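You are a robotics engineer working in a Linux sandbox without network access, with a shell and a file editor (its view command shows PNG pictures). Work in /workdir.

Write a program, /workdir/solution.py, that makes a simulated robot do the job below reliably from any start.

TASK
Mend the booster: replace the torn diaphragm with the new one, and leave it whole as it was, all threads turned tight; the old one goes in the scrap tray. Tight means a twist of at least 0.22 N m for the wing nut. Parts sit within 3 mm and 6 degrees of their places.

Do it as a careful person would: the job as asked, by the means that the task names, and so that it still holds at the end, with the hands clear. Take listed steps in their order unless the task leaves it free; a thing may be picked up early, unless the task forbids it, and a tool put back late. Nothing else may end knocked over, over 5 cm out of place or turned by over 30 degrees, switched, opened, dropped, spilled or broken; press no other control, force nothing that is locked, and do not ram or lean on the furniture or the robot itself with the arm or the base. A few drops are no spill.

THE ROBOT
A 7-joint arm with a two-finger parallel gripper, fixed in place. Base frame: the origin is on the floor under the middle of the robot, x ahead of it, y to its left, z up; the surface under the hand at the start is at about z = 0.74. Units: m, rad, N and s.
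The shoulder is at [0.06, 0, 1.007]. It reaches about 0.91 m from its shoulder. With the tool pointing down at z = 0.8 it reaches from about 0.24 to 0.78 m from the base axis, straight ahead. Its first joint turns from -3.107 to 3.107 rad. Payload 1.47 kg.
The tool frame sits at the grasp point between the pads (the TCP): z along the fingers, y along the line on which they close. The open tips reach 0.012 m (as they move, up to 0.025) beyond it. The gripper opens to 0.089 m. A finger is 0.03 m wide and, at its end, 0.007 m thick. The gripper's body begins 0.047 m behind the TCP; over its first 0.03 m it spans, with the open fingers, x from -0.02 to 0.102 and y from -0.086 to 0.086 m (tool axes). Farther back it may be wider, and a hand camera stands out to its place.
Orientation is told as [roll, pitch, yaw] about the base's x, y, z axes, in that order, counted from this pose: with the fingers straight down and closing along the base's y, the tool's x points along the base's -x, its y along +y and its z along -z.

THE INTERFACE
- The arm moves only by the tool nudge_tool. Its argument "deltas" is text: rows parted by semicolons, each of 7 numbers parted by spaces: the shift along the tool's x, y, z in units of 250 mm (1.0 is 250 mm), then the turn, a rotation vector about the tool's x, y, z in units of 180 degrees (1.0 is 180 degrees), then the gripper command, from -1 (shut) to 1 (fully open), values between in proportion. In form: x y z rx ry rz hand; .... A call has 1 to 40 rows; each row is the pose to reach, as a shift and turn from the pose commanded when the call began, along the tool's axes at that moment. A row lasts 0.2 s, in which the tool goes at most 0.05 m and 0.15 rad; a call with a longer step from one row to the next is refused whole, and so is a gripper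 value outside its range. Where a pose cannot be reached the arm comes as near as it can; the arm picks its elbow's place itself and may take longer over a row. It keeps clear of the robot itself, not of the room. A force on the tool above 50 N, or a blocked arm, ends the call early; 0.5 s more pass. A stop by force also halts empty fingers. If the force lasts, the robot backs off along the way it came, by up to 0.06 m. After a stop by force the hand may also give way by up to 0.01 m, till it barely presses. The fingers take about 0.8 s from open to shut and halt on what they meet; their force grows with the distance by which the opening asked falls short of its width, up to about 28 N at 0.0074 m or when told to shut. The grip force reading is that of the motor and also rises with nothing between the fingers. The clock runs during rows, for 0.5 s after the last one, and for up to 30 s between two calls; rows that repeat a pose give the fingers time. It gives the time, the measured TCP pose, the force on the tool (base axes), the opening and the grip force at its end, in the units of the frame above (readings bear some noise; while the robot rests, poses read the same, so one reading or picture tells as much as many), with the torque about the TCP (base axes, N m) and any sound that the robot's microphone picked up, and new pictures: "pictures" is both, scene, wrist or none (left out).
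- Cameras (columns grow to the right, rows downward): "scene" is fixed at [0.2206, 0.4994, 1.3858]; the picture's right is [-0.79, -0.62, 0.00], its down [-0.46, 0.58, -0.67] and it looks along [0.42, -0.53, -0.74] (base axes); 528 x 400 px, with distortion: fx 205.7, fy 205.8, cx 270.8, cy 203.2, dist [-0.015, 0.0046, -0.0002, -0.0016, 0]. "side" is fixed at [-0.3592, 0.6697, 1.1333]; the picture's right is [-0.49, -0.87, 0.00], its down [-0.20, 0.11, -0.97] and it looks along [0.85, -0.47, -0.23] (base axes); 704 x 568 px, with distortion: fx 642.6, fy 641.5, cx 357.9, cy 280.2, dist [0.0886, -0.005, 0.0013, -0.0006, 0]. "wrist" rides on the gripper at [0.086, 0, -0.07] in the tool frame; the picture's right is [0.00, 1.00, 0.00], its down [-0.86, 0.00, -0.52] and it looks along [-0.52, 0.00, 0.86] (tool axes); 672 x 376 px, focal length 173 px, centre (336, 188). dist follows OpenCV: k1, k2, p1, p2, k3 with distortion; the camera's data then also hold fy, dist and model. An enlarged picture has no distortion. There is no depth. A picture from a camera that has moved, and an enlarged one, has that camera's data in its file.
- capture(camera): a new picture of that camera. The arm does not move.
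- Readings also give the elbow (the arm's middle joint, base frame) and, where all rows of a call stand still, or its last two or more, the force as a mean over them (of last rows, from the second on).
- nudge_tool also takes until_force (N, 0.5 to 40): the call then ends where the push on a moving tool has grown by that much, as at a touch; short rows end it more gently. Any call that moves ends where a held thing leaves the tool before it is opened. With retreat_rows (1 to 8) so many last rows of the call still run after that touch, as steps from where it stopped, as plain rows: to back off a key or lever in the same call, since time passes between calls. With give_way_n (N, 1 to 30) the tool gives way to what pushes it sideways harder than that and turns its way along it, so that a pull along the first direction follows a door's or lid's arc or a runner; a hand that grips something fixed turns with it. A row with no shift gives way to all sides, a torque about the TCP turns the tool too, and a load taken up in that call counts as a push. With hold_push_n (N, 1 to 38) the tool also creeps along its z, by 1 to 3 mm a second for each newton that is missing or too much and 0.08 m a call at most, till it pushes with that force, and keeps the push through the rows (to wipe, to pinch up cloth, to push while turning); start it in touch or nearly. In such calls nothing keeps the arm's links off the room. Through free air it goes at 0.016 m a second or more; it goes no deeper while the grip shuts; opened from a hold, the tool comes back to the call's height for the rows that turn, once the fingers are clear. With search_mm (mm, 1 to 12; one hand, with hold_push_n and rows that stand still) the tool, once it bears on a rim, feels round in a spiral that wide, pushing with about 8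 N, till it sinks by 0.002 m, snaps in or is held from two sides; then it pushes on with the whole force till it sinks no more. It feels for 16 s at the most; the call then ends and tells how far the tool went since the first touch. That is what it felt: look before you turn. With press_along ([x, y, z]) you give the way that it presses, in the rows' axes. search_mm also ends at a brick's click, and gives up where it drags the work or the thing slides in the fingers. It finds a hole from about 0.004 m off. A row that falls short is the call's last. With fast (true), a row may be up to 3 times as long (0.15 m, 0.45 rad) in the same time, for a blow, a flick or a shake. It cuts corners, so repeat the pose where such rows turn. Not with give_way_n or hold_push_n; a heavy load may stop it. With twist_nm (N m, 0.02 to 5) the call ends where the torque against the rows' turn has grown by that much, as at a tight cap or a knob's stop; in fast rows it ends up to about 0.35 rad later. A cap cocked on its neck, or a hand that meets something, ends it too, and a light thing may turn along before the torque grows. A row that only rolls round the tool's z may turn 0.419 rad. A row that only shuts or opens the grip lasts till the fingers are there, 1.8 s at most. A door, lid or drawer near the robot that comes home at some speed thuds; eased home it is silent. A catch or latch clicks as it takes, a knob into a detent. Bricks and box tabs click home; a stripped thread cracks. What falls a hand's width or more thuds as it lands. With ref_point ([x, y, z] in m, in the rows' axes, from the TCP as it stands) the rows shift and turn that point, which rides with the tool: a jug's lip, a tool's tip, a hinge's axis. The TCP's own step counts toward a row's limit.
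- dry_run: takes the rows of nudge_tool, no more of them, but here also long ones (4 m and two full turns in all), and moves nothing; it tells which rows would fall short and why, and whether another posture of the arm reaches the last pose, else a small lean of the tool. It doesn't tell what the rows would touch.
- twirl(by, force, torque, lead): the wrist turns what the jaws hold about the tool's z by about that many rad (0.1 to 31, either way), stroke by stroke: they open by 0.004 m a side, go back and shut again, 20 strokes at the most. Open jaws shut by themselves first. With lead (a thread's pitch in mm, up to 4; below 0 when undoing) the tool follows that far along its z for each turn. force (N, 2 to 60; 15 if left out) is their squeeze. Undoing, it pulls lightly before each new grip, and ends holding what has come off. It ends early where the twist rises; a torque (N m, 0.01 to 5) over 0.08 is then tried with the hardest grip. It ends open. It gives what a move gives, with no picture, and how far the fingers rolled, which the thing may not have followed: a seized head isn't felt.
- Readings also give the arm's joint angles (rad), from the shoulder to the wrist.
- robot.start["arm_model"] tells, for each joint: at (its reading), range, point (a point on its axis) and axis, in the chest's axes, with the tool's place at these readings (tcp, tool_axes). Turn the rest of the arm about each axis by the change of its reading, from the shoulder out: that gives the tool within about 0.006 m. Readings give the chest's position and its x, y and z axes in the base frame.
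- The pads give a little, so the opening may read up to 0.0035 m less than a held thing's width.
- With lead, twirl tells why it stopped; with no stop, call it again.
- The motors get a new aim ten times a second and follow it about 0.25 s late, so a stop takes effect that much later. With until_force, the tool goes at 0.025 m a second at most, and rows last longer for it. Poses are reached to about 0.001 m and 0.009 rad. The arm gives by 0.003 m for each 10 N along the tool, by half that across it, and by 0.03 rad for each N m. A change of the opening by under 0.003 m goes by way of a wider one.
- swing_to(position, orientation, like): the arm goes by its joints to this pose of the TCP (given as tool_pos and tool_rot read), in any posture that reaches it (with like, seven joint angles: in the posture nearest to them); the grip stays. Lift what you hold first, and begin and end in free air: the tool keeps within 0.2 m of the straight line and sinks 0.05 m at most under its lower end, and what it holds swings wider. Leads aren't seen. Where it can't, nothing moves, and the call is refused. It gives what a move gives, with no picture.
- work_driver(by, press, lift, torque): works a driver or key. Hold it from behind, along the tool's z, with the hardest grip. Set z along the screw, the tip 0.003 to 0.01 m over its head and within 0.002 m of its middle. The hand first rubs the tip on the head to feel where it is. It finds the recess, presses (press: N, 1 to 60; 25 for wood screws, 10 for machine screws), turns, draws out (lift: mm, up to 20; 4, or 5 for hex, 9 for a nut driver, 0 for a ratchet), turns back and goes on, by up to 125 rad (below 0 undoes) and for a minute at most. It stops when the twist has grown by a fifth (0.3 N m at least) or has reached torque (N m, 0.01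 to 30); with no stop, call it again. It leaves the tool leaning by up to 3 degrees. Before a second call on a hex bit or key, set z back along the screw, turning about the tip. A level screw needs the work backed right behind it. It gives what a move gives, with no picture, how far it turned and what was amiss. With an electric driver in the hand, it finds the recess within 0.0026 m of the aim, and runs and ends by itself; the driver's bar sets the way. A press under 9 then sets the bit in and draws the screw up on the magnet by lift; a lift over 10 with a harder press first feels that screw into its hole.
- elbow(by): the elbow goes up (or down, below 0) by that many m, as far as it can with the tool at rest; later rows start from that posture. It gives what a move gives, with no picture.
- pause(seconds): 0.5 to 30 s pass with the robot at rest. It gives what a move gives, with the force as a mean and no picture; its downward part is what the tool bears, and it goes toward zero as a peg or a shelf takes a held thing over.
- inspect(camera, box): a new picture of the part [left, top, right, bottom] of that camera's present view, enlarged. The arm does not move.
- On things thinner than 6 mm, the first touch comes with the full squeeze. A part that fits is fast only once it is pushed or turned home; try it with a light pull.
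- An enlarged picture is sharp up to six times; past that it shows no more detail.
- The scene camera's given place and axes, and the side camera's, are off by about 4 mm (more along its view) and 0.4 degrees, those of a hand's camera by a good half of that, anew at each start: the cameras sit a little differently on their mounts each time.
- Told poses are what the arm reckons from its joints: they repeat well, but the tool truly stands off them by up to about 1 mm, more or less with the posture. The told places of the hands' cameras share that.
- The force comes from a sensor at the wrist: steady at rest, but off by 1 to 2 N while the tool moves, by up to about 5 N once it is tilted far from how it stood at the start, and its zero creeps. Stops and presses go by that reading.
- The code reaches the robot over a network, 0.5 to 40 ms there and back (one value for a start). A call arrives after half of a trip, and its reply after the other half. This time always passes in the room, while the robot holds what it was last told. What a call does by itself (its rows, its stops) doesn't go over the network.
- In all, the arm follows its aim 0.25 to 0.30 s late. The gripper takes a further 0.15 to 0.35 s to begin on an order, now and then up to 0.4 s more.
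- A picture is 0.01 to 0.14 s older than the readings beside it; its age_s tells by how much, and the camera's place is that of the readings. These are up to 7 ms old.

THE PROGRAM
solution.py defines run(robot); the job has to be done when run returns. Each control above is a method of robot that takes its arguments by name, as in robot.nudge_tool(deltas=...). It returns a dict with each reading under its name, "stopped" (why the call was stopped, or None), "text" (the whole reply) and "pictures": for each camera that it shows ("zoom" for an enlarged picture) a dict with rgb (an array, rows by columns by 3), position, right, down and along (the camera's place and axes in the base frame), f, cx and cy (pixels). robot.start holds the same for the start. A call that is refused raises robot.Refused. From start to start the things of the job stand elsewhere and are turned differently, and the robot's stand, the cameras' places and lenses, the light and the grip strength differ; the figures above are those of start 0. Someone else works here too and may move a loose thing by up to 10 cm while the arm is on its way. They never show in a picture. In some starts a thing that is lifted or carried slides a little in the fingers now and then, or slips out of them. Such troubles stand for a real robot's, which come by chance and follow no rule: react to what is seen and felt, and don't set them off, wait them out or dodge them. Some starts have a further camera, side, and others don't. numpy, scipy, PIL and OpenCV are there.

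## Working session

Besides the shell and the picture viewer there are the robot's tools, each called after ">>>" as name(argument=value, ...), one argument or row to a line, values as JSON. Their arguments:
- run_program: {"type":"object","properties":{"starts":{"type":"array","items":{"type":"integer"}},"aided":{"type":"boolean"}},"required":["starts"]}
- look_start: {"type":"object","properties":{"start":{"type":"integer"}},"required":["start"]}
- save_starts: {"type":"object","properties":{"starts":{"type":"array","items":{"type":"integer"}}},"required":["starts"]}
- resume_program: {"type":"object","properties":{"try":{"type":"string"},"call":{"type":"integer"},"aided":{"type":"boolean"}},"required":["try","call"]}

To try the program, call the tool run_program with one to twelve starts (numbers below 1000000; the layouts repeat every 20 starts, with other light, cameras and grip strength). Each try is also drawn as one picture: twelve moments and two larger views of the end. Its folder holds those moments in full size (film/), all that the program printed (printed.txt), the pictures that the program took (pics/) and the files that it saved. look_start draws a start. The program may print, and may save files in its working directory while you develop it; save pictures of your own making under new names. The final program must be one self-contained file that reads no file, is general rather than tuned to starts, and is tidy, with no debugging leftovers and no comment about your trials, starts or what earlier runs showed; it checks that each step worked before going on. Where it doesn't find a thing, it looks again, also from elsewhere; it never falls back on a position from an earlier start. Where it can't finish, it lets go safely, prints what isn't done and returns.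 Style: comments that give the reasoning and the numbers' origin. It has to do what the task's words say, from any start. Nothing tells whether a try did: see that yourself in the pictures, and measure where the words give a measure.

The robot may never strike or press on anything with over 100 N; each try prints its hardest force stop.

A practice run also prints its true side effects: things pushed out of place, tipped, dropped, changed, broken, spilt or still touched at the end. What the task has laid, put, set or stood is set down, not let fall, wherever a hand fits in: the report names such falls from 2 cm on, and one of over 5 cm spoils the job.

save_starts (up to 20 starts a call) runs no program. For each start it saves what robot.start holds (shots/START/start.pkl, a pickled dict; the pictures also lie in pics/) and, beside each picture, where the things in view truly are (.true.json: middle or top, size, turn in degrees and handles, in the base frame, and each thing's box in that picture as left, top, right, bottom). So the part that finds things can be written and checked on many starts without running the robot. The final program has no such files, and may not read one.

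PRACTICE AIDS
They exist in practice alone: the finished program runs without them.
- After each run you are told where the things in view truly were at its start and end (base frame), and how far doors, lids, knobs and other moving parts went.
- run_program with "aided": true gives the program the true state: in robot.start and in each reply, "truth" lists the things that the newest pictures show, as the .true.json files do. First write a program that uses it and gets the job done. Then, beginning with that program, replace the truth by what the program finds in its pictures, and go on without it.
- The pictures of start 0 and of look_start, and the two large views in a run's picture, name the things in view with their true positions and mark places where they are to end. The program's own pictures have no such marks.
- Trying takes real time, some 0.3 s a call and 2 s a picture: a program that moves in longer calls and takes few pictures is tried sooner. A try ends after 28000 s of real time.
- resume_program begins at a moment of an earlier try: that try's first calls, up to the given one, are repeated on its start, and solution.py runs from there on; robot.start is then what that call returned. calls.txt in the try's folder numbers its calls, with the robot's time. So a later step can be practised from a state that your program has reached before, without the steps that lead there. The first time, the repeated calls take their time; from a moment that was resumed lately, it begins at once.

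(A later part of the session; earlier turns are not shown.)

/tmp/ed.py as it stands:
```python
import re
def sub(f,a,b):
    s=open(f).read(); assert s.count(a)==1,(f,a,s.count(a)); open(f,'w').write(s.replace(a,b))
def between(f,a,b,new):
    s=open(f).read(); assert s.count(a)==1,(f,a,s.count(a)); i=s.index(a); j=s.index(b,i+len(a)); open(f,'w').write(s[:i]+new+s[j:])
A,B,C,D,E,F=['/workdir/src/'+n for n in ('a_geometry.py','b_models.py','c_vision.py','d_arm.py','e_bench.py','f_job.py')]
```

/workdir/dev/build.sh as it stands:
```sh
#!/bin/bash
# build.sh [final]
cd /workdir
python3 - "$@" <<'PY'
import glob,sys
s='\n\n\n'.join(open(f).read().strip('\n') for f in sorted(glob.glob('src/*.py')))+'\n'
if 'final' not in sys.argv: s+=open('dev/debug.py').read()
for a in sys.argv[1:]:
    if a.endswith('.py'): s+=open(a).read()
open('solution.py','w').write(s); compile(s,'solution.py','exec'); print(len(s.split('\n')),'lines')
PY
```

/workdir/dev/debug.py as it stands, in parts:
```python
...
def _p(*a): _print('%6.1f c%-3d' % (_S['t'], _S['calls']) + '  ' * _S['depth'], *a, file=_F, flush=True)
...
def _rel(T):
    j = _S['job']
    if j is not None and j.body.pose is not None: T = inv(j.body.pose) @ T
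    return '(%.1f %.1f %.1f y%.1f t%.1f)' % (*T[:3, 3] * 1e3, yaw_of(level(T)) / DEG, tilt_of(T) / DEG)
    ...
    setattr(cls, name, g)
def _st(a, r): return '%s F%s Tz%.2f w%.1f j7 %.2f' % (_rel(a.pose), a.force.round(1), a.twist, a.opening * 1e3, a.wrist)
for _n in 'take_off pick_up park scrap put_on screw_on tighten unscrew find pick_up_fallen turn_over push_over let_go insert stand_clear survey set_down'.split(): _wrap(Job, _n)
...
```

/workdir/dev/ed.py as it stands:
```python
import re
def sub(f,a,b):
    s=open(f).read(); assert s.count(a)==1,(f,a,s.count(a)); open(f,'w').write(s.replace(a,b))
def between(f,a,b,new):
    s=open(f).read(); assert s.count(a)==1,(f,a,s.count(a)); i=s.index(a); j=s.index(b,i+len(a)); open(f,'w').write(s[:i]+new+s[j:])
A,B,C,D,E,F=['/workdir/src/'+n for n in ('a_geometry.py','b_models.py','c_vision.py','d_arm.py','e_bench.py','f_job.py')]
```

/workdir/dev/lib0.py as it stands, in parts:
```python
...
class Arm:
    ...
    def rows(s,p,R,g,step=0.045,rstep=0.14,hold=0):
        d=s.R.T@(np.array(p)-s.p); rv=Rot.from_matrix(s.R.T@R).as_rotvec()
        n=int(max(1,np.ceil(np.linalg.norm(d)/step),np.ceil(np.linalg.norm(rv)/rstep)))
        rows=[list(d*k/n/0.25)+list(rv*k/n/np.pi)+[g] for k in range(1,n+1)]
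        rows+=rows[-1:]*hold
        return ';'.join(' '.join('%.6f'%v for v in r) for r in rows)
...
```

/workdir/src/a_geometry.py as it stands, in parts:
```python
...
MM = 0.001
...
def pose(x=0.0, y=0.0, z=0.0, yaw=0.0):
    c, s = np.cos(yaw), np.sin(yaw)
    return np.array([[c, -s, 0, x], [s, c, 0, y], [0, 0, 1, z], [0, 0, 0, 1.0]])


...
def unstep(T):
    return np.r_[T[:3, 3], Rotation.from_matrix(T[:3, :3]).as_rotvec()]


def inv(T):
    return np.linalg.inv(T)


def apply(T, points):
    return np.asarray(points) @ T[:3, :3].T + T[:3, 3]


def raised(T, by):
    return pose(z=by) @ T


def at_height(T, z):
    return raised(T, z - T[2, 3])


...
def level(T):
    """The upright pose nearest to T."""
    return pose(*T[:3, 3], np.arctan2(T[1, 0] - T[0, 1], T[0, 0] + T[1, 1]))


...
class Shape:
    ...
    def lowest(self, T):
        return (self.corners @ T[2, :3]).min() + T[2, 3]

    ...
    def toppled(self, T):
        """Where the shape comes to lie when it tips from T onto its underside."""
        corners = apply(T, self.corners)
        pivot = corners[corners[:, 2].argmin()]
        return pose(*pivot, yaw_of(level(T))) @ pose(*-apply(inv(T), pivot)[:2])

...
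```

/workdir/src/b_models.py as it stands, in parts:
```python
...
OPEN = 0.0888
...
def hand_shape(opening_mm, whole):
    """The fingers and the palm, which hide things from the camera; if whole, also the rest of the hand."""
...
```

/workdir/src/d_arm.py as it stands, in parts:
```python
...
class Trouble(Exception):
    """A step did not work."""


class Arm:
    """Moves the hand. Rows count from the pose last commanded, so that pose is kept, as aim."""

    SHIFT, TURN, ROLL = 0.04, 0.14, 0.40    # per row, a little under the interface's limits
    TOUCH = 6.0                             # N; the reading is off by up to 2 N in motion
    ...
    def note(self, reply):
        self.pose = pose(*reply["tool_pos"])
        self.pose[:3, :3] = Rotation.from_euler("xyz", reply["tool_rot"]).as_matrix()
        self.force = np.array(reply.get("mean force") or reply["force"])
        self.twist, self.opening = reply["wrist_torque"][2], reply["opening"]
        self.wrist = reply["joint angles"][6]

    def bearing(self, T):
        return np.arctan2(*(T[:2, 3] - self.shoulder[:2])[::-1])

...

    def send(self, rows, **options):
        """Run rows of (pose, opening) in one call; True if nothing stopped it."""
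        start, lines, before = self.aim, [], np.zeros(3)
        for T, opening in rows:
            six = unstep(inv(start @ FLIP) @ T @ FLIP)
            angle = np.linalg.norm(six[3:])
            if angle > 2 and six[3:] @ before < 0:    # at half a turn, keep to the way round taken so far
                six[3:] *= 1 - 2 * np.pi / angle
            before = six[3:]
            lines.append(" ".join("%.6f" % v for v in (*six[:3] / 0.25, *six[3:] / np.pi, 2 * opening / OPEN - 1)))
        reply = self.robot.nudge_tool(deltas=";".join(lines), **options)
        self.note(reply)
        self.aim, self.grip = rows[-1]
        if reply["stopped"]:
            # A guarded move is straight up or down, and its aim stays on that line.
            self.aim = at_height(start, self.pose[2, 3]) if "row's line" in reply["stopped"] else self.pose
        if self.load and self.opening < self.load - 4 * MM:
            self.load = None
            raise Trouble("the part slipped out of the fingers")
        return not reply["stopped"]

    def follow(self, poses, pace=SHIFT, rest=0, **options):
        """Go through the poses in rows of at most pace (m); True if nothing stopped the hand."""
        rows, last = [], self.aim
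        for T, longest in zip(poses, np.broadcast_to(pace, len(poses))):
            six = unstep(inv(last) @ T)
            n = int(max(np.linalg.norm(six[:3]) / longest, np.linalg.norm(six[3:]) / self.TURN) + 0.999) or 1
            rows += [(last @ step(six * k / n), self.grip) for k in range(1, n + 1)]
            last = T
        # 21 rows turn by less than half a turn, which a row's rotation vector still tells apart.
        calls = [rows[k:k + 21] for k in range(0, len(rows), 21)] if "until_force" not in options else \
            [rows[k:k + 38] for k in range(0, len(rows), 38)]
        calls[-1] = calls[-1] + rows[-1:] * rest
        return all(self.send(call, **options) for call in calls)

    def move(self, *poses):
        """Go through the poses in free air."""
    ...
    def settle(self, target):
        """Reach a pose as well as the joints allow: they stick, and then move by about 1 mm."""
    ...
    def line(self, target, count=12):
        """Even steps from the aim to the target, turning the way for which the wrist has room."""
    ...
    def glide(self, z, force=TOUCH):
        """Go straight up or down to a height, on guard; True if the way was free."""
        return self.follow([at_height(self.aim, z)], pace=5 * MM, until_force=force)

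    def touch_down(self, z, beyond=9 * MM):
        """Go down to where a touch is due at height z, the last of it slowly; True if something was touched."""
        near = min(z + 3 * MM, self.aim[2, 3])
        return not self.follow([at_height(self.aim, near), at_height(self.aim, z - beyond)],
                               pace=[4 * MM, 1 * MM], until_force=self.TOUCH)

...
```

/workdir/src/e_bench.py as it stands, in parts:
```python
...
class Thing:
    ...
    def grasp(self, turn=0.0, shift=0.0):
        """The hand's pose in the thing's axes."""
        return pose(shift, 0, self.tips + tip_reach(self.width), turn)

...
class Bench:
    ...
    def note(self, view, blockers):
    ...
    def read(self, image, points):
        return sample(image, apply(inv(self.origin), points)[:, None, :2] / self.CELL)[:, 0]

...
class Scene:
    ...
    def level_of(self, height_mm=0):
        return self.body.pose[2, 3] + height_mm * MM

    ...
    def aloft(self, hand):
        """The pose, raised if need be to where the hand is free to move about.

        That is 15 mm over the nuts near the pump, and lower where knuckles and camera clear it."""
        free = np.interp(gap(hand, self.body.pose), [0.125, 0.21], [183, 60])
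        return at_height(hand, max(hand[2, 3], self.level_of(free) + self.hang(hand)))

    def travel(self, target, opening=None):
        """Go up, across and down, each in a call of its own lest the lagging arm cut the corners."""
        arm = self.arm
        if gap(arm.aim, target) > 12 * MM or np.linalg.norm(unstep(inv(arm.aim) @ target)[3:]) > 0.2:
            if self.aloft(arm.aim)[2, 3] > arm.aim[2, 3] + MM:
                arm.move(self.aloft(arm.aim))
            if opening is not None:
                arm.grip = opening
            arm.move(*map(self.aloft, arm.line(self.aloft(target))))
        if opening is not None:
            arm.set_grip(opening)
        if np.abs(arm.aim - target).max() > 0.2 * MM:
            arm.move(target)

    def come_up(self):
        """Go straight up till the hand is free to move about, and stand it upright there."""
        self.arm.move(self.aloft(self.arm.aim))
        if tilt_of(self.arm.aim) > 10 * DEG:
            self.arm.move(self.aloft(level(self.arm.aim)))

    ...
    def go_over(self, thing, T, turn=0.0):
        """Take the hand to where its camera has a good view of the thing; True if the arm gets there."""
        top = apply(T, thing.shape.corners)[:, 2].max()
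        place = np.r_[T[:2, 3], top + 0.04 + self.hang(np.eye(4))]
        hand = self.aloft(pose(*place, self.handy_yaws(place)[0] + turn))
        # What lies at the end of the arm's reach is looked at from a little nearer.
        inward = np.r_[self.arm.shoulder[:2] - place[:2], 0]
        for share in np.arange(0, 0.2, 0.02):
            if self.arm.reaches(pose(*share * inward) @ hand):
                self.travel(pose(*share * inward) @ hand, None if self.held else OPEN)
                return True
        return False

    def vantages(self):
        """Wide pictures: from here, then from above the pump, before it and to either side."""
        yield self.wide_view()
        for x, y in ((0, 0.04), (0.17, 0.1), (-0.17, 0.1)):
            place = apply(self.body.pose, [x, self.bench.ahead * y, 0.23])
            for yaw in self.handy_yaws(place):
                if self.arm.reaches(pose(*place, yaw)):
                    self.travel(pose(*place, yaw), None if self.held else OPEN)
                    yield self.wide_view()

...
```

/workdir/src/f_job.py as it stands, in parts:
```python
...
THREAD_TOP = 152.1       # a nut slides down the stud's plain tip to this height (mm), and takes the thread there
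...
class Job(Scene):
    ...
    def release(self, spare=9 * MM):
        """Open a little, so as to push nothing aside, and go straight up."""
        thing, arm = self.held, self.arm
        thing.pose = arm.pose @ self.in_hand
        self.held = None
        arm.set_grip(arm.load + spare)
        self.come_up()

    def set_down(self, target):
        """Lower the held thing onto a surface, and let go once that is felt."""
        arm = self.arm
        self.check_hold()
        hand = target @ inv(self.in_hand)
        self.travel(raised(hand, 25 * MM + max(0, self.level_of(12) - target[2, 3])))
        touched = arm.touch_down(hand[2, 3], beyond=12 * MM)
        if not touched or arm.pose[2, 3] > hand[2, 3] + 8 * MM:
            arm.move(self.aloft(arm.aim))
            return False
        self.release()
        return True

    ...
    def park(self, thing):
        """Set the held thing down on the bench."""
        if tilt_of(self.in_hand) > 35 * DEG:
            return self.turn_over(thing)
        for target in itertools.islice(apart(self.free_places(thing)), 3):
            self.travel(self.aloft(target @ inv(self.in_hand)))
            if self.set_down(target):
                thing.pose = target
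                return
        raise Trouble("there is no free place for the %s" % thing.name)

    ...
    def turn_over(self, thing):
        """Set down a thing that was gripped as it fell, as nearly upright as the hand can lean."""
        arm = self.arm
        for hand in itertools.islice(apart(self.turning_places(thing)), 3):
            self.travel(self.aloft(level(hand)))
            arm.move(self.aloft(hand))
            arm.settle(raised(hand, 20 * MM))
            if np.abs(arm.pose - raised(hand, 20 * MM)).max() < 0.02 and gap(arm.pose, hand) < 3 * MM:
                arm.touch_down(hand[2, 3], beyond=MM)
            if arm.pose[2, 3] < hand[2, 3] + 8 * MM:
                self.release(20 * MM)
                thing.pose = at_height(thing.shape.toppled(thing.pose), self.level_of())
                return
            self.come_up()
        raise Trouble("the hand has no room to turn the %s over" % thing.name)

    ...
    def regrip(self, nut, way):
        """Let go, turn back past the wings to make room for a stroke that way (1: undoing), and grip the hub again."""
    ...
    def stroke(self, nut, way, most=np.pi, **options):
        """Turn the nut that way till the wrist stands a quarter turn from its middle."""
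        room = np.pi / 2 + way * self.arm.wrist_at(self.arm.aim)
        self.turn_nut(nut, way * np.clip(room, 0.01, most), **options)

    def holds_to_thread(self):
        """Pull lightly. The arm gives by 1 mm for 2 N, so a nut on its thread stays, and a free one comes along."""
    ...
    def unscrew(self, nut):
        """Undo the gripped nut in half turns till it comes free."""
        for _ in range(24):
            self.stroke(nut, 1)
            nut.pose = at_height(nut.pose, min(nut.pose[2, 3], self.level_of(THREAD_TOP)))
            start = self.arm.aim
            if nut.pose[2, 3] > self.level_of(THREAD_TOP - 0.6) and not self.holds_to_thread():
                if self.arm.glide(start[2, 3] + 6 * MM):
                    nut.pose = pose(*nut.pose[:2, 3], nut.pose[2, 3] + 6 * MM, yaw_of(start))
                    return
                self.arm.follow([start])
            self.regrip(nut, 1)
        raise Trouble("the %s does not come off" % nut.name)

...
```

```bash
cd /workdir; cat > /tmp/e.py <<'EOF'
exec(open('/workdir/dev/ed.py').read())
sub(D,'''    """A step did not work."""

''','''    """A step did not work."""


class Short(Trouble):
    """The arm fell short of a pose."""

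''')
sub(D,'''        self.wrist = reply["joint angles"][6]
''','''        self.wrist, self.elbow = reply["joint angles"][6], np.array(reply["elbow"])
''')
sub(D,'''    def send(self, rows''','''    def raise_elbow(self):
        """From move to move the elbow drifts to one side, and would end up jammed against the robot's body."""
        if abs(apply(inv(pose(*self.shoulder, self.bearing(self.pose))), self.elbow)[1]) > 0.09:
            self.note(self.robot.elbow(by=0.3))

    def send(self, rows''')
sub(D,'''            raise Trouble("the part slipped out of the fingers")
''','''            raise Trouble("the part slipped out of the fingers")
        if "out of reach" in reply["text"]:
            self.aim = self.pose
            raise Short("the arm does not reach that far")
''')
between(D,'''        # 21 rows turn by''','''        calls[-1] =''','''        # A row's rotation vector is ambiguous from half a turn on, and 21 rows turn by less than that.
        most = 38 if "until_force" in options else 21
        calls = [rows[k:k + most] for k in range(0, len(rows), most)]
''')
sub(E,'''                arm.grip = opening
            arm.move(*map(self.aloft, arm.line(self.aloft(target))))
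''','''                arm.grip = opening
            arm.raise_elbow()
            arm.move(*map(self.aloft, arm.line(self.aloft(target))))
            arm.raise_elbow()
''')
sub(E,'''                self.travel(pose(*share * inward) @ hand, None if self.held else OPEN)
                return True
''','''                with contextlib.suppress(Short):
                    self.travel(pose(*share * inward) @ hand, None if self.held else OPEN)
                    return True
''')
sub(E,'''                    self.travel(pose(*place, yaw), None if self.held else OPEN)
                    yield''','''                    with contextlib.suppress(Short):
                        self.travel(pose(*place, yaw), None if self.held else OPEN)
                    yield''')
sub(F,'''        hand = target @ inv(self.in_hand)
        self.travel(raised(hand, 25 * MM''','''        hand = target @ inv(self.in_hand)
        # If the thing has slid up between the pads, the fingertips touch first.
        hand = raised(hand, max(0, target[2, 3] - hand_shape(round(arm.load / MM), False).lowest(hand)))
        self.travel(raised(hand, 25 * MM''')
sub(F,'''            self.travel(self.aloft(target @ inv(self.in_hand)))
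            if self.set_down(target):
                thing.pose = target
                return
''','''            with contextlib.suppress(Short):
                self.travel(self.aloft(target @ inv(self.in_hand)))
                if self.set_down(target):
                    thing.pose = target
                    return
''')
between(F,'''            self.travel(self.aloft(level(hand)))
            arm.move(self.aloft(hand))
            arm.settle(raised(hand, 20 * MM))''','''            self.come_up()
        raise Trouble("the hand has no room to turn''','''            with contextlib.suppress(Short):
                self.travel(self.aloft(level(hand)))
                arm.move(self.aloft(hand))
                arm.settle(raised(hand, 20 * MM))
                arm.touch_down(hand[2, 3], beyond=MM)
            if np.linalg.norm((arm.pose - hand)[:3, 3]) < 8 * MM:
                self.release(20 * MM)
                thing.pose = at_height(thing.shape.toppled(thing.pose), self.level_of())
                return
''')
between(F,'''        for _ in range(24):
            self.stroke(nut, 1)''','''            self.regrip(nut, 1)''','''        arm = self.arm
        for _ in range(24):
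            self.stroke(nut, 1)
            nut.pose = at_height(nut.pose, min(nut.pose[2, 3], self.level_of(THREAD_TOP)))
            start = arm.aim
            if nut.pose[2, 3] > self.level_of(THREAD_TOP - 0.6) and not self.holds_to_thread():
                # A nut may catch on the plain tip and stop the move, and come along all the same.
                arm.glide(start[2, 3] + 12 * MM, force=9)
                if arm.pose[2, 3] > start[2, 3] + 3 * MM:
                    nut.pose = level(arm.pose) @ inv(nut.grasp())
                    return
                arm.follow([start])
''')
sub('/workdir/dev/debug.py',"""def _st(a, r): return '%s F%s Tz%.2f w%.1f j7 %.2f' % (_rel(a.pose), a.force.round(1), a.twist, a.opening * 1e3, a.wrist)""",
"""def _side(a): return apply(inv(pose(*a.shoulder, a.bearing(a.pose))), a.elbow)[1]
def _st(a, r): return '%s F%s Tz%.2f w%.1f j7 %.2f el %.2f' % (_rel(a.pose), a.force.round(1), a.twist, a.opening * 1e3, a.wrist, _side(a))
_re = Arm.raise_elbow
def _re2(a):
    s, T = _side(a), a.pose; _re(a)
    if abs(s) > 0.09: _p('elbow %.2f -> %.2f' % (s, _side(a)), 'tool moved', unstep(inv(T) @ a.pose) * 1e3)
Arm.raise_elbow = _re2""")
EOF
python3 /tmp/e.py; dev/build.sh
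```

```text
1793 lines
```

>>> run_program(
  starts=[25,27,36,37,38,39,40,41,42,43,44,45],
  aided=true,
)

```text
start 25: the program ran to its end; ended at 989 s after 535 calls; force stops 0; side effects: none; picture: runs/022_start25/film.png
truly, at the start (base frame, m): diaphragm middle [0.323, 0.216, 0.749], turned -42.0 degrees; valve plate middle [0.435, 0.294, 0.837], turned -45.0 degrees; pump head middle [0.435, 0.294, 0.86], turned -45.0 degrees; clamp bar middle [0.435, 0.294, 0.881], turned -45.0 degrees; wing nut middle [0.409, 0.319, 0.897], turned -45.0 degrees; wing nut middle [0.46, 0.268, 0.897], turned -45.0 degrees; torn diaphragm middle [0.435, 0.294, 0.821], turned -45.0 degrees; scrap top [0.612, 0.131, 0.744], turned -45.0 degrees
truly, at the end (base frame, m): diaphragm middle [0.434, 0.294, 0.821], turned -45.0 degrees; valve plate middle [0.435, 0.293, 0.837], turned -45.0 degrees; pump head middle [0.435, 0.294, 0.86], turned -45.0 degrees; clamp bar middle [0.435, 0.294, 0.881], turned -45.0 degrees; wing nut middle [0.409, 0.319, 0.897], turned 58.0 degrees; wing nut middle [0.46, 0.268, 0.897], turned 73.0 degrees; torn diaphragm middle [0.612, 0.13, 0.753], turned 0.0 degrees; scrap top [0.612, 0.131, 0.744], turned -45.0 degrees; scrap tray middle [0.612, 0.131, 0.752], turned -45.0 degrees
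Could not put on the valve plate: the valve plate is no longer where it was
The booster is mended.
cpu 53

start 27: the program ran to its end; ended at 1271 s after 622 calls; force stops 2, the hardest at 51 N; side effects: none; picture: runs/022_start27/film.png
truly, at the start (base frame, m): diaphragm middle [0.439, 0.258, 0.749], turned -125.0 degrees; valve plate middle [0.364, 0.364, 0.837], turned -45.0 degrees; pump head middle [0.364, 0.364, 0.86], turned -45.0 degrees; clamp bar middle [0.364, 0.364, 0.881], turned -45.0 degrees; wing nut middle [0.339, 0.39, 0.897], turned -45.0 degrees; wing nut middle [0.39, 0.339, 0.897], turned -45.0 degrees; torn diaphragm middle [0.364, 0.364, 0.821], turned -45.0 degrees; scrap top [0.541, 0.202, 0.744], turned -45.0 degrees; scrap tray middle [0.541, 0.202, 0.752], turned -45.0 degrees; red plug middle [0.613, -0.054, 0.746], turned 45.0 degrees
truly, at the end (base frame, m): diaphragm middle [0.364, 0.365, 0.821], turned 75.0 degrees; valve plate middle [0.365, 0.365, 0.837], turned -45.0 degrees; pump head middle [0.364, 0.365, 0.86], turned -45.0 degrees; clamp bar middle [0.365, 0.364, 0.881], turned -45.0 degrees; wing nut middle [0.339, 0.39, 0.897], turned 67.0 degrees; wing nut middle [0.39, 0.339, 0.897], turned 78.0 degrees; torn diaphragm middle [0.54, 0.203, 0.753], turned 90.0 degrees; scrap top [0.541, 0.202, 0.744], turned -45.0 degrees; leaflet middle [0.546, 0.469, 0.873], turned -38.0 degrees; scrap tray middle [0.541, 0.202, 0.752], turned -45.0 degrees
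Could not screw on the first wing nut: the first wing nut is no longer where it was
Could not screw on the first wing nut: the hand met something on its way
Could not screw on the first wing nut: the hand met something on its way
The booster is mended.
cpu 208

start 36: the program ran to its end; ended at 980 s after 544 calls; force stops 0; side effects: none; picture: runs/022_start36/film.png
truly, at the start (base frame, m): diaphragm middle [0.578, 0.42, 0.749], turned -88.0 degrees; valve plate middle [0.615, 0.2, 0.837], turned -90.0 degrees; pump head middle [0.615, 0.2, 0.86], turned -90.0 degrees; clamp bar middle [0.615, 0.2, 0.881], turned -90.0 degrees; wing nut middle [0.615, 0.236, 0.897], turned -90.0 degrees; wing nut middle [0.615, 0.164, 0.897], turned -90.0 degrees; torn diaphragm middle [0.615, 0.2, 0.821], turned -90.0 degrees; scrap top [0.625, -0.04, 0.744], turned -90.0 degrees
truly, at the end (base frame, m): diaphragm middle [0.615, 0.199, 0.821], turned -90.0 degrees; valve plate middle [0.616, 0.2, 0.837], turned -90.0 degrees; pump head middle [0.616, 0.199, 0.86], turned -90.0 degrees; clamp bar middle [0.615, 0.2, 0.881], turned -90.0 degrees; wing nut middle [0.615, 0.236, 0.897], turned -148.0 degrees; wing nut middle [0.615, 0.164, 0.897], turned 56.0 degrees; torn diaphragm middle [0.625, -0.039, 0.753], turned 135.0 degrees; scrap top [0.625, -0.04, 0.744], turned -90.0 degrees; scrap tray middle [0.625, -0.04, 0.752], turned -90.0 degrees; leaflet middle [0.856, 0.179, 0.873], turned -107.0 degrees
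The booster is mended.
cpu 47

start 37: the program ran to its end; ended at 926 s after 517 calls; force stops 0; side effects: none; picture: runs/022_start37/film.png
truly, at the start (base frame, m): diaphragm middle [0.588, 0.432, 0.749], turned 153.0 degrees; valve plate middle [0.465, 0.35, 0.837], turned -90.0 degrees; pump head middle [0.465, 0.35, 0.86], turned -90.0 degrees; clamp bar middle [0.465, 0.35, 0.881], turned -90.0 degrees; wing nut middle [0.465, 0.386, 0.897], turned -90.0 degrees; wing nut middle [0.465, 0.314, 0.897], turned -90.0 degrees; torn diaphragm middle [0.465, 0.35, 0.821], turned -90.0 degrees; scrap top [0.475, 0.11, 0.744], turned -90.0 degrees
truly, at the end (base frame, m): diaphragm middle [0.465, 0.35, 0.821], turned 150.0 degrees; valve plate middle [0.466, 0.349, 0.837], turned -90.0 degrees; pump head middle [0.466, 0.35, 0.86], turned -90.0 degrees; clamp bar middle [0.465, 0.35, 0.881], turned -90.0 degrees; wing nut middle [0.465, 0.386, 0.897], turned -126.0 degrees; wing nut middle [0.465, 0.314, 0.897], turned -98.0 degrees; torn diaphragm middle [0.475, 0.11, 0.753], turned -135.0 degrees; scrap top [0.475, 0.11, 0.744], turned -90.0 degrees; scrap tray middle [0.475, 0.11, 0.752], turned -90.0 degrees
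Could not put on the clamp bar: the part slipped out of the fingers
The booster is mended.
cpu 47

start 38: the program ran to its end; ended at 1015 s after 561 calls; force stops 0; side effects: none; picture: runs/022_start38/film.png
truly, at the start (base frame, m): diaphragm middle [0.54, 0.318, 0.749], turned -77.0 degrees; valve plate middle [0.435, 0.364, 0.837], turned -45.0 degrees; pump head middle [0.435, 0.364, 0.86], turned -45.0 degrees; clamp bar middle [0.435, 0.364, 0.881], turned -45.0 degrees; wing nut middle [0.409, 0.39, 0.897], turned -45.0 degrees; wing nut middle [0.46, 0.339, 0.897], turned -45.0 degrees; torn diaphragm middle [0.435, 0.364, 0.821], turned -45.0 degrees; scrap top [0.612, 0.202, 0.744], turned -45.0 degrees
truly, at the end (base frame, m): diaphragm middle [0.435, 0.364, 0.821], turned 75.0 degrees; valve plate middle [0.434, 0.364, 0.837], turned -45.0 degrees; pump head middle [0.435, 0.364, 0.86], turned -45.0 degrees; clamp bar middle [0.435, 0.365, 0.881], turned -45.0 degrees; wing nut middle [0.409, 0.39, 0.897], turned 62.0 degrees; wing nut middle [0.46, 0.339, 0.897], turned 75.0 degrees; torn diaphragm middle [0.611, 0.2, 0.753], turned -45.0 degrees; scrap top [0.611, 0.201, 0.744], turned -45.0 degrees; scrap tray middle [0.611, 0.201, 0.752], turned -45.0 degrees
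The booster is mended.
cpu 48

start 39: the program ran to its end; ended at 995 s after 552 calls; force stops 0; side effects: none; picture: runs/022_start39/film.png
truly, at the start (base frame, m): diaphragm middle [0.332, 0.4, 0.749], turned 12.0 degrees; valve plate middle [0.506, 0.364, 0.837], turned -45.0 degrees; pump head middle [0.506, 0.364, 0.86], turned -45.0 degrees; clamp bar middle [0.506, 0.364, 0.881], turned -45.0 degrees; wing nut middle [0.48, 0.39, 0.897], turned -45.0 degrees; wing nut middle [0.531, 0.339, 0.897], turned -45.0 degrees; torn diaphragm middle [0.506, 0.364, 0.821], turned -45.0 degrees; scrap top [0.598, 0.277, 0.744], turned 52.0 degrees
truly, at the end (base frame, m): diaphragm middle [0.506, 0.364, 0.821], turned -165.0 degrees; valve plate middle [0.506, 0.365, 0.837], turned -45.0 degrees; pump head middle [0.506, 0.365, 0.86], turned -45.0 degrees; clamp bar middle [0.505, 0.364, 0.881], turned -45.0 degrees; wing nut middle [0.48, 0.39, 0.897], turned 49.0 degrees; wing nut middle [0.531, 0.339, 0.897], turned 81.0 degrees; torn diaphragm middle [0.599, 0.276, 0.753], turned -39.0 degrees; scrap top [0.598, 0.277, 0.744], turned 52.0 degrees; scrap tray middle [0.598, 0.277, 0.752], turned 52.0 degrees
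The booster is mended.
cpu 48

start 40: the program ran to its end; ended at 981 s after 532 calls; force stops 0; side effects: none; picture: runs/022_start40/film.png
truly, at the start (base frame, m): diaphragm middle [0.189, 0.36, 0.749], turned 89.0 degrees; valve plate middle [0.364, 0.364, 0.837], turned -45.0 degrees; pump head middle [0.364, 0.364, 0.86], turned -45.0 degrees; clamp bar middle [0.364, 0.364, 0.881], turned -45.0 degrees; wing nut middle [0.339, 0.39, 0.897], turned -45.0 degrees; wing nut middle [0.39, 0.339, 0.897], turned -45.0 degrees; torn diaphragm middle [0.364, 0.364, 0.821], turned -45.0 degrees; scrap top [0.541, 0.202, 0.744], turned -45.0 degrees
truly, at the end (base frame, m): diaphragm middle [0.365, 0.364, 0.821], turned 75.0 degrees; valve plate middle [0.364, 0.365, 0.837], turned -45.0 degrees; pump head middle [0.365, 0.364, 0.86], turned -45.0 degrees; clamp bar middle [0.364, 0.364, 0.881], turned -45.0 degrees; wing nut middle [0.339, 0.39, 0.897], turned 64.0 degrees; wing nut middle [0.39, 0.339, 0.897], turned 93.0 degrees; torn diaphragm middle [0.54, 0.203, 0.753], turned 90.0 degrees; scrap top [0.541, 0.202, 0.744], turned -45.0 degrees; scrap tray middle [0.541, 0.202, 0.752], turned -45.0 degrees
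The booster is mended.
cpu 54

start 41: the program ran to its end; ended at 969 s after 527 calls; force stops 0; side effects: none; picture: runs/022_start41/film.png
truly, at the start (base frame, m): diaphragm middle [0.472, 0.302, 0.749], turned -118.0 degrees; valve plate middle [0.435, 0.435, 0.837], turned -45.0 degrees; pump head middle [0.435, 0.435, 0.86], turned -45.0 degrees; clamp bar middle [0.435, 0.435, 0.881], turned -45.0 degrees; wing nut middle [0.409, 0.46, 0.897], turned -45.0 degrees; wing nut middle [0.46, 0.409, 0.897], turned -45.0 degrees; torn diaphragm middle [0.435, 0.435, 0.821], turned -45.0 degrees; scrap top [0.612, 0.272, 0.744], turned -45.0 degrees
truly, at the end (base frame, m): diaphragm middle [0.435, 0.434, 0.821], turned 75.0 degrees; valve plate middle [0.435, 0.435, 0.837], turned -45.0 degrees; pump head middle [0.435, 0.435, 0.86], turned -45.0 degrees; clamp bar middle [0.435, 0.435, 0.881], turned -46.0 degrees; wing nut middle [0.409, 0.46, 0.897], turned 68.0 degrees; wing nut middle [0.46, 0.409, 0.897], turned 82.0 degrees; torn diaphragm middle [0.612, 0.272, 0.753], turned 180.0 degrees; scrap top [0.612, 0.272, 0.744], turned -45.0 degrees; scrap tray middle [0.612, 0.272, 0.752], turned -45.0 degrees
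The booster is mended.
cpu 46

start 42: the program ran to its end; ended at 1014 s after 568 calls; force stops 0; side effects: none; picture: runs/022_start42/film.png
truly, at the start (base frame, m): diaphragm middle [0.174, 0.466, 0.749], turned 103.0 degrees; valve plate middle [0.399, 0.4, 0.837], turned -45.0 degrees; pump head middle [0.399, 0.4, 0.86], turned -45.0 degrees; clamp bar middle [0.399, 0.4, 0.881], turned -45.0 degrees; wing nut middle [0.374, 0.425, 0.897], turned -45.0 degrees; wing nut middle [0.425, 0.374, 0.897], turned -45.0 degrees; torn diaphragm middle [0.399, 0.4, 0.821], turned -45.0 degrees; scrap top [0.576, 0.237, 0.744], turned -45.0 degrees
truly, at the end (base frame, m): diaphragm middle [0.4, 0.399, 0.821], turned 75.0 degrees; valve plate middle [0.4, 0.4, 0.837], turned -45.0 degrees; pump head middle [0.4, 0.399, 0.86], turned -45.0 degrees; clamp bar middle [0.4, 0.4, 0.881], turned -45.0 degrees; wing nut middle [0.374, 0.425, 0.897], turned 61.0 degrees; wing nut middle [0.425, 0.374, 0.897], turned 86.0 degrees; torn diaphragm middle [0.577, 0.237, 0.753], turned -180.0 degrees; scrap top [0.576, 0.237, 0.744], turned -45.0 degrees; scrap tray middle [0.576, 0.237, 0.752], turned -45.0 degrees; leaflet middle [0.514, 0.621, 0.873], turned -38.0 degrees
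Could not put on the valve plate: the valve plate is no longer where it was
The booster is mended.
cpu 56

start 43: the program ran to its end; ended at 987 s after 554 calls; force stops 0; side effects: none; picture: runs/022_start43/film.png
truly, at the start (base frame, m): diaphragm middle [0.43, -0.089, 0.749], turned 148.0 degrees; valve plate middle [0.565, -0.1, 0.837], turned -90.0 degrees; pump head middle [0.565, -0.1, 0.86], turned -90.0 degrees; clamp bar middle [0.565, -0.1, 0.881], turned -90.0 degrees; wing nut middle [0.565, -0.064, 0.897], turned -90.0 degrees; wing nut middle [0.565, -0.136, 0.897], turned -90.0 degrees; torn diaphragm middle [0.565, -0.1, 0.821], turned -90.0 degrees; scrap top [0.575, -0.34, 0.744], turned -90.0 degrees
truly, at the end (base frame, m): diaphragm middle [0.564, -0.1, 0.821], turned 150.0 degrees; valve plate middle [0.566, -0.1, 0.837], turned -90.0 degrees; pump head middle [0.564, -0.1, 0.86], turned -90.0 degrees; clamp bar middle [0.565, -0.101, 0.881], turned -90.0 degrees; wing nut middle [0.565, -0.064, 0.897], turned 3.0 degrees; wing nut middle [0.565, -0.136, 0.897], turned 28.0 degrees; torn diaphragm middle [0.574, -0.339, 0.753], turned -45.0 degrees; scrap top [0.575, -0.34, 0.744], turned -90.0 degrees; scrap tray middle [0.575, -0.34, 0.752], turned -90.0 degrees
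Could not take off the pump head: the part slipped out of the fingers
The booster is mended.
cpu 46

start 44: the program ran to its end; ended at 1022 s after 562 calls; force stops 0; side effects: none; picture: runs/022_start44/film.png
truly, at the start (base frame, m): diaphragm middle [0.506, -0.147, 0.749], turned 69.0 degrees; valve plate middle [0.615, -0.1, 0.837], turned -90.0 degrees; pump head middle [0.615, -0.1, 0.86], turned -90.0 degrees; clamp bar middle [0.615, -0.1, 0.881], turned -90.0 degrees; wing nut middle [0.615, -0.064, 0.897], turned -90.0 degrees; wing nut middle [0.615, -0.136, 0.897], turned -90.0 degrees; torn diaphragm middle [0.615, -0.1, 0.821], turned -90.0 degrees; scrap top [0.625, -0.34, 0.744], turned -90.0 degrees
truly, at the end (base frame, m): diaphragm middle [0.615, -0.1, 0.821], turned -90.0 degrees; valve plate middle [0.615, -0.101, 0.837], turned -90.0 degrees; pump head middle [0.615, -0.1, 0.86], turned -90.0 degrees; clamp bar middle [0.615, -0.1, 0.881], turned -90.0 degrees; wing nut middle [0.615, -0.064, 0.897], turned 3.0 degrees; wing nut middle [0.615, -0.136, 0.897], turned 23.0 degrees; torn diaphragm middle [0.626, -0.341, 0.753], turned -45.0 degrees; scrap top [0.625, -0.34, 0.744], turned -90.0 degrees; scrap tray middle [0.625, -0.34, 0.752], turned -90.0 degrees; leaflet middle [0.846, -0.053, 0.873], turned -99.0 degrees
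Could not take off the clamp bar: the part slipped out of the fingers
The booster is mended.
cpu 50

start 45: the program ran to its end; ended at 962 s after 531 calls; force stops 0; side effects: none; picture: runs/022_start45/film.png
truly, at the start (base frame, m): diaphragm middle [0.323, 0.216, 0.749], turned -42.0 degrees; valve plate middle [0.435, 0.294, 0.837], turned -45.0 degrees; pump head middle [0.435, 0.294, 0.86], turned -45.0 degrees; clamp bar middle [0.435, 0.294, 0.881], turned -45.0 degrees; wing nut middle [0.409, 0.319, 0.897], turned -45.0 degrees; wing nut middle [0.46, 0.268, 0.897], turned -45.0 degrees; torn diaphragm middle [0.435, 0.294, 0.821], turned -45.0 degrees; scrap top [0.612, 0.131, 0.744], turned -45.0 degrees
truly, at the end (base frame, m): diaphragm middle [0.436, 0.293, 0.821], turned -45.0 degrees; valve plate middle [0.435, 0.294, 0.837], turned -45.0 degrees; pump head middle [0.435, 0.294, 0.86], turned -45.0 degrees; clamp bar middle [0.435, 0.294, 0.881], turned -46.0 degrees; wing nut middle [0.409, 0.319, 0.897], turned 41.0 degrees; wing nut middle [0.46, 0.268, 0.897], turned 68.0 degrees; torn diaphragm middle [0.609, 0.136, 0.753], turned -87.0 degrees; scrap top [0.612, 0.131, 0.744], turned -45.0 degrees; scrap tray middle [0.612, 0.131, 0.752], turned -45.0 degrees
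The booster is mended.
cpu 45
```

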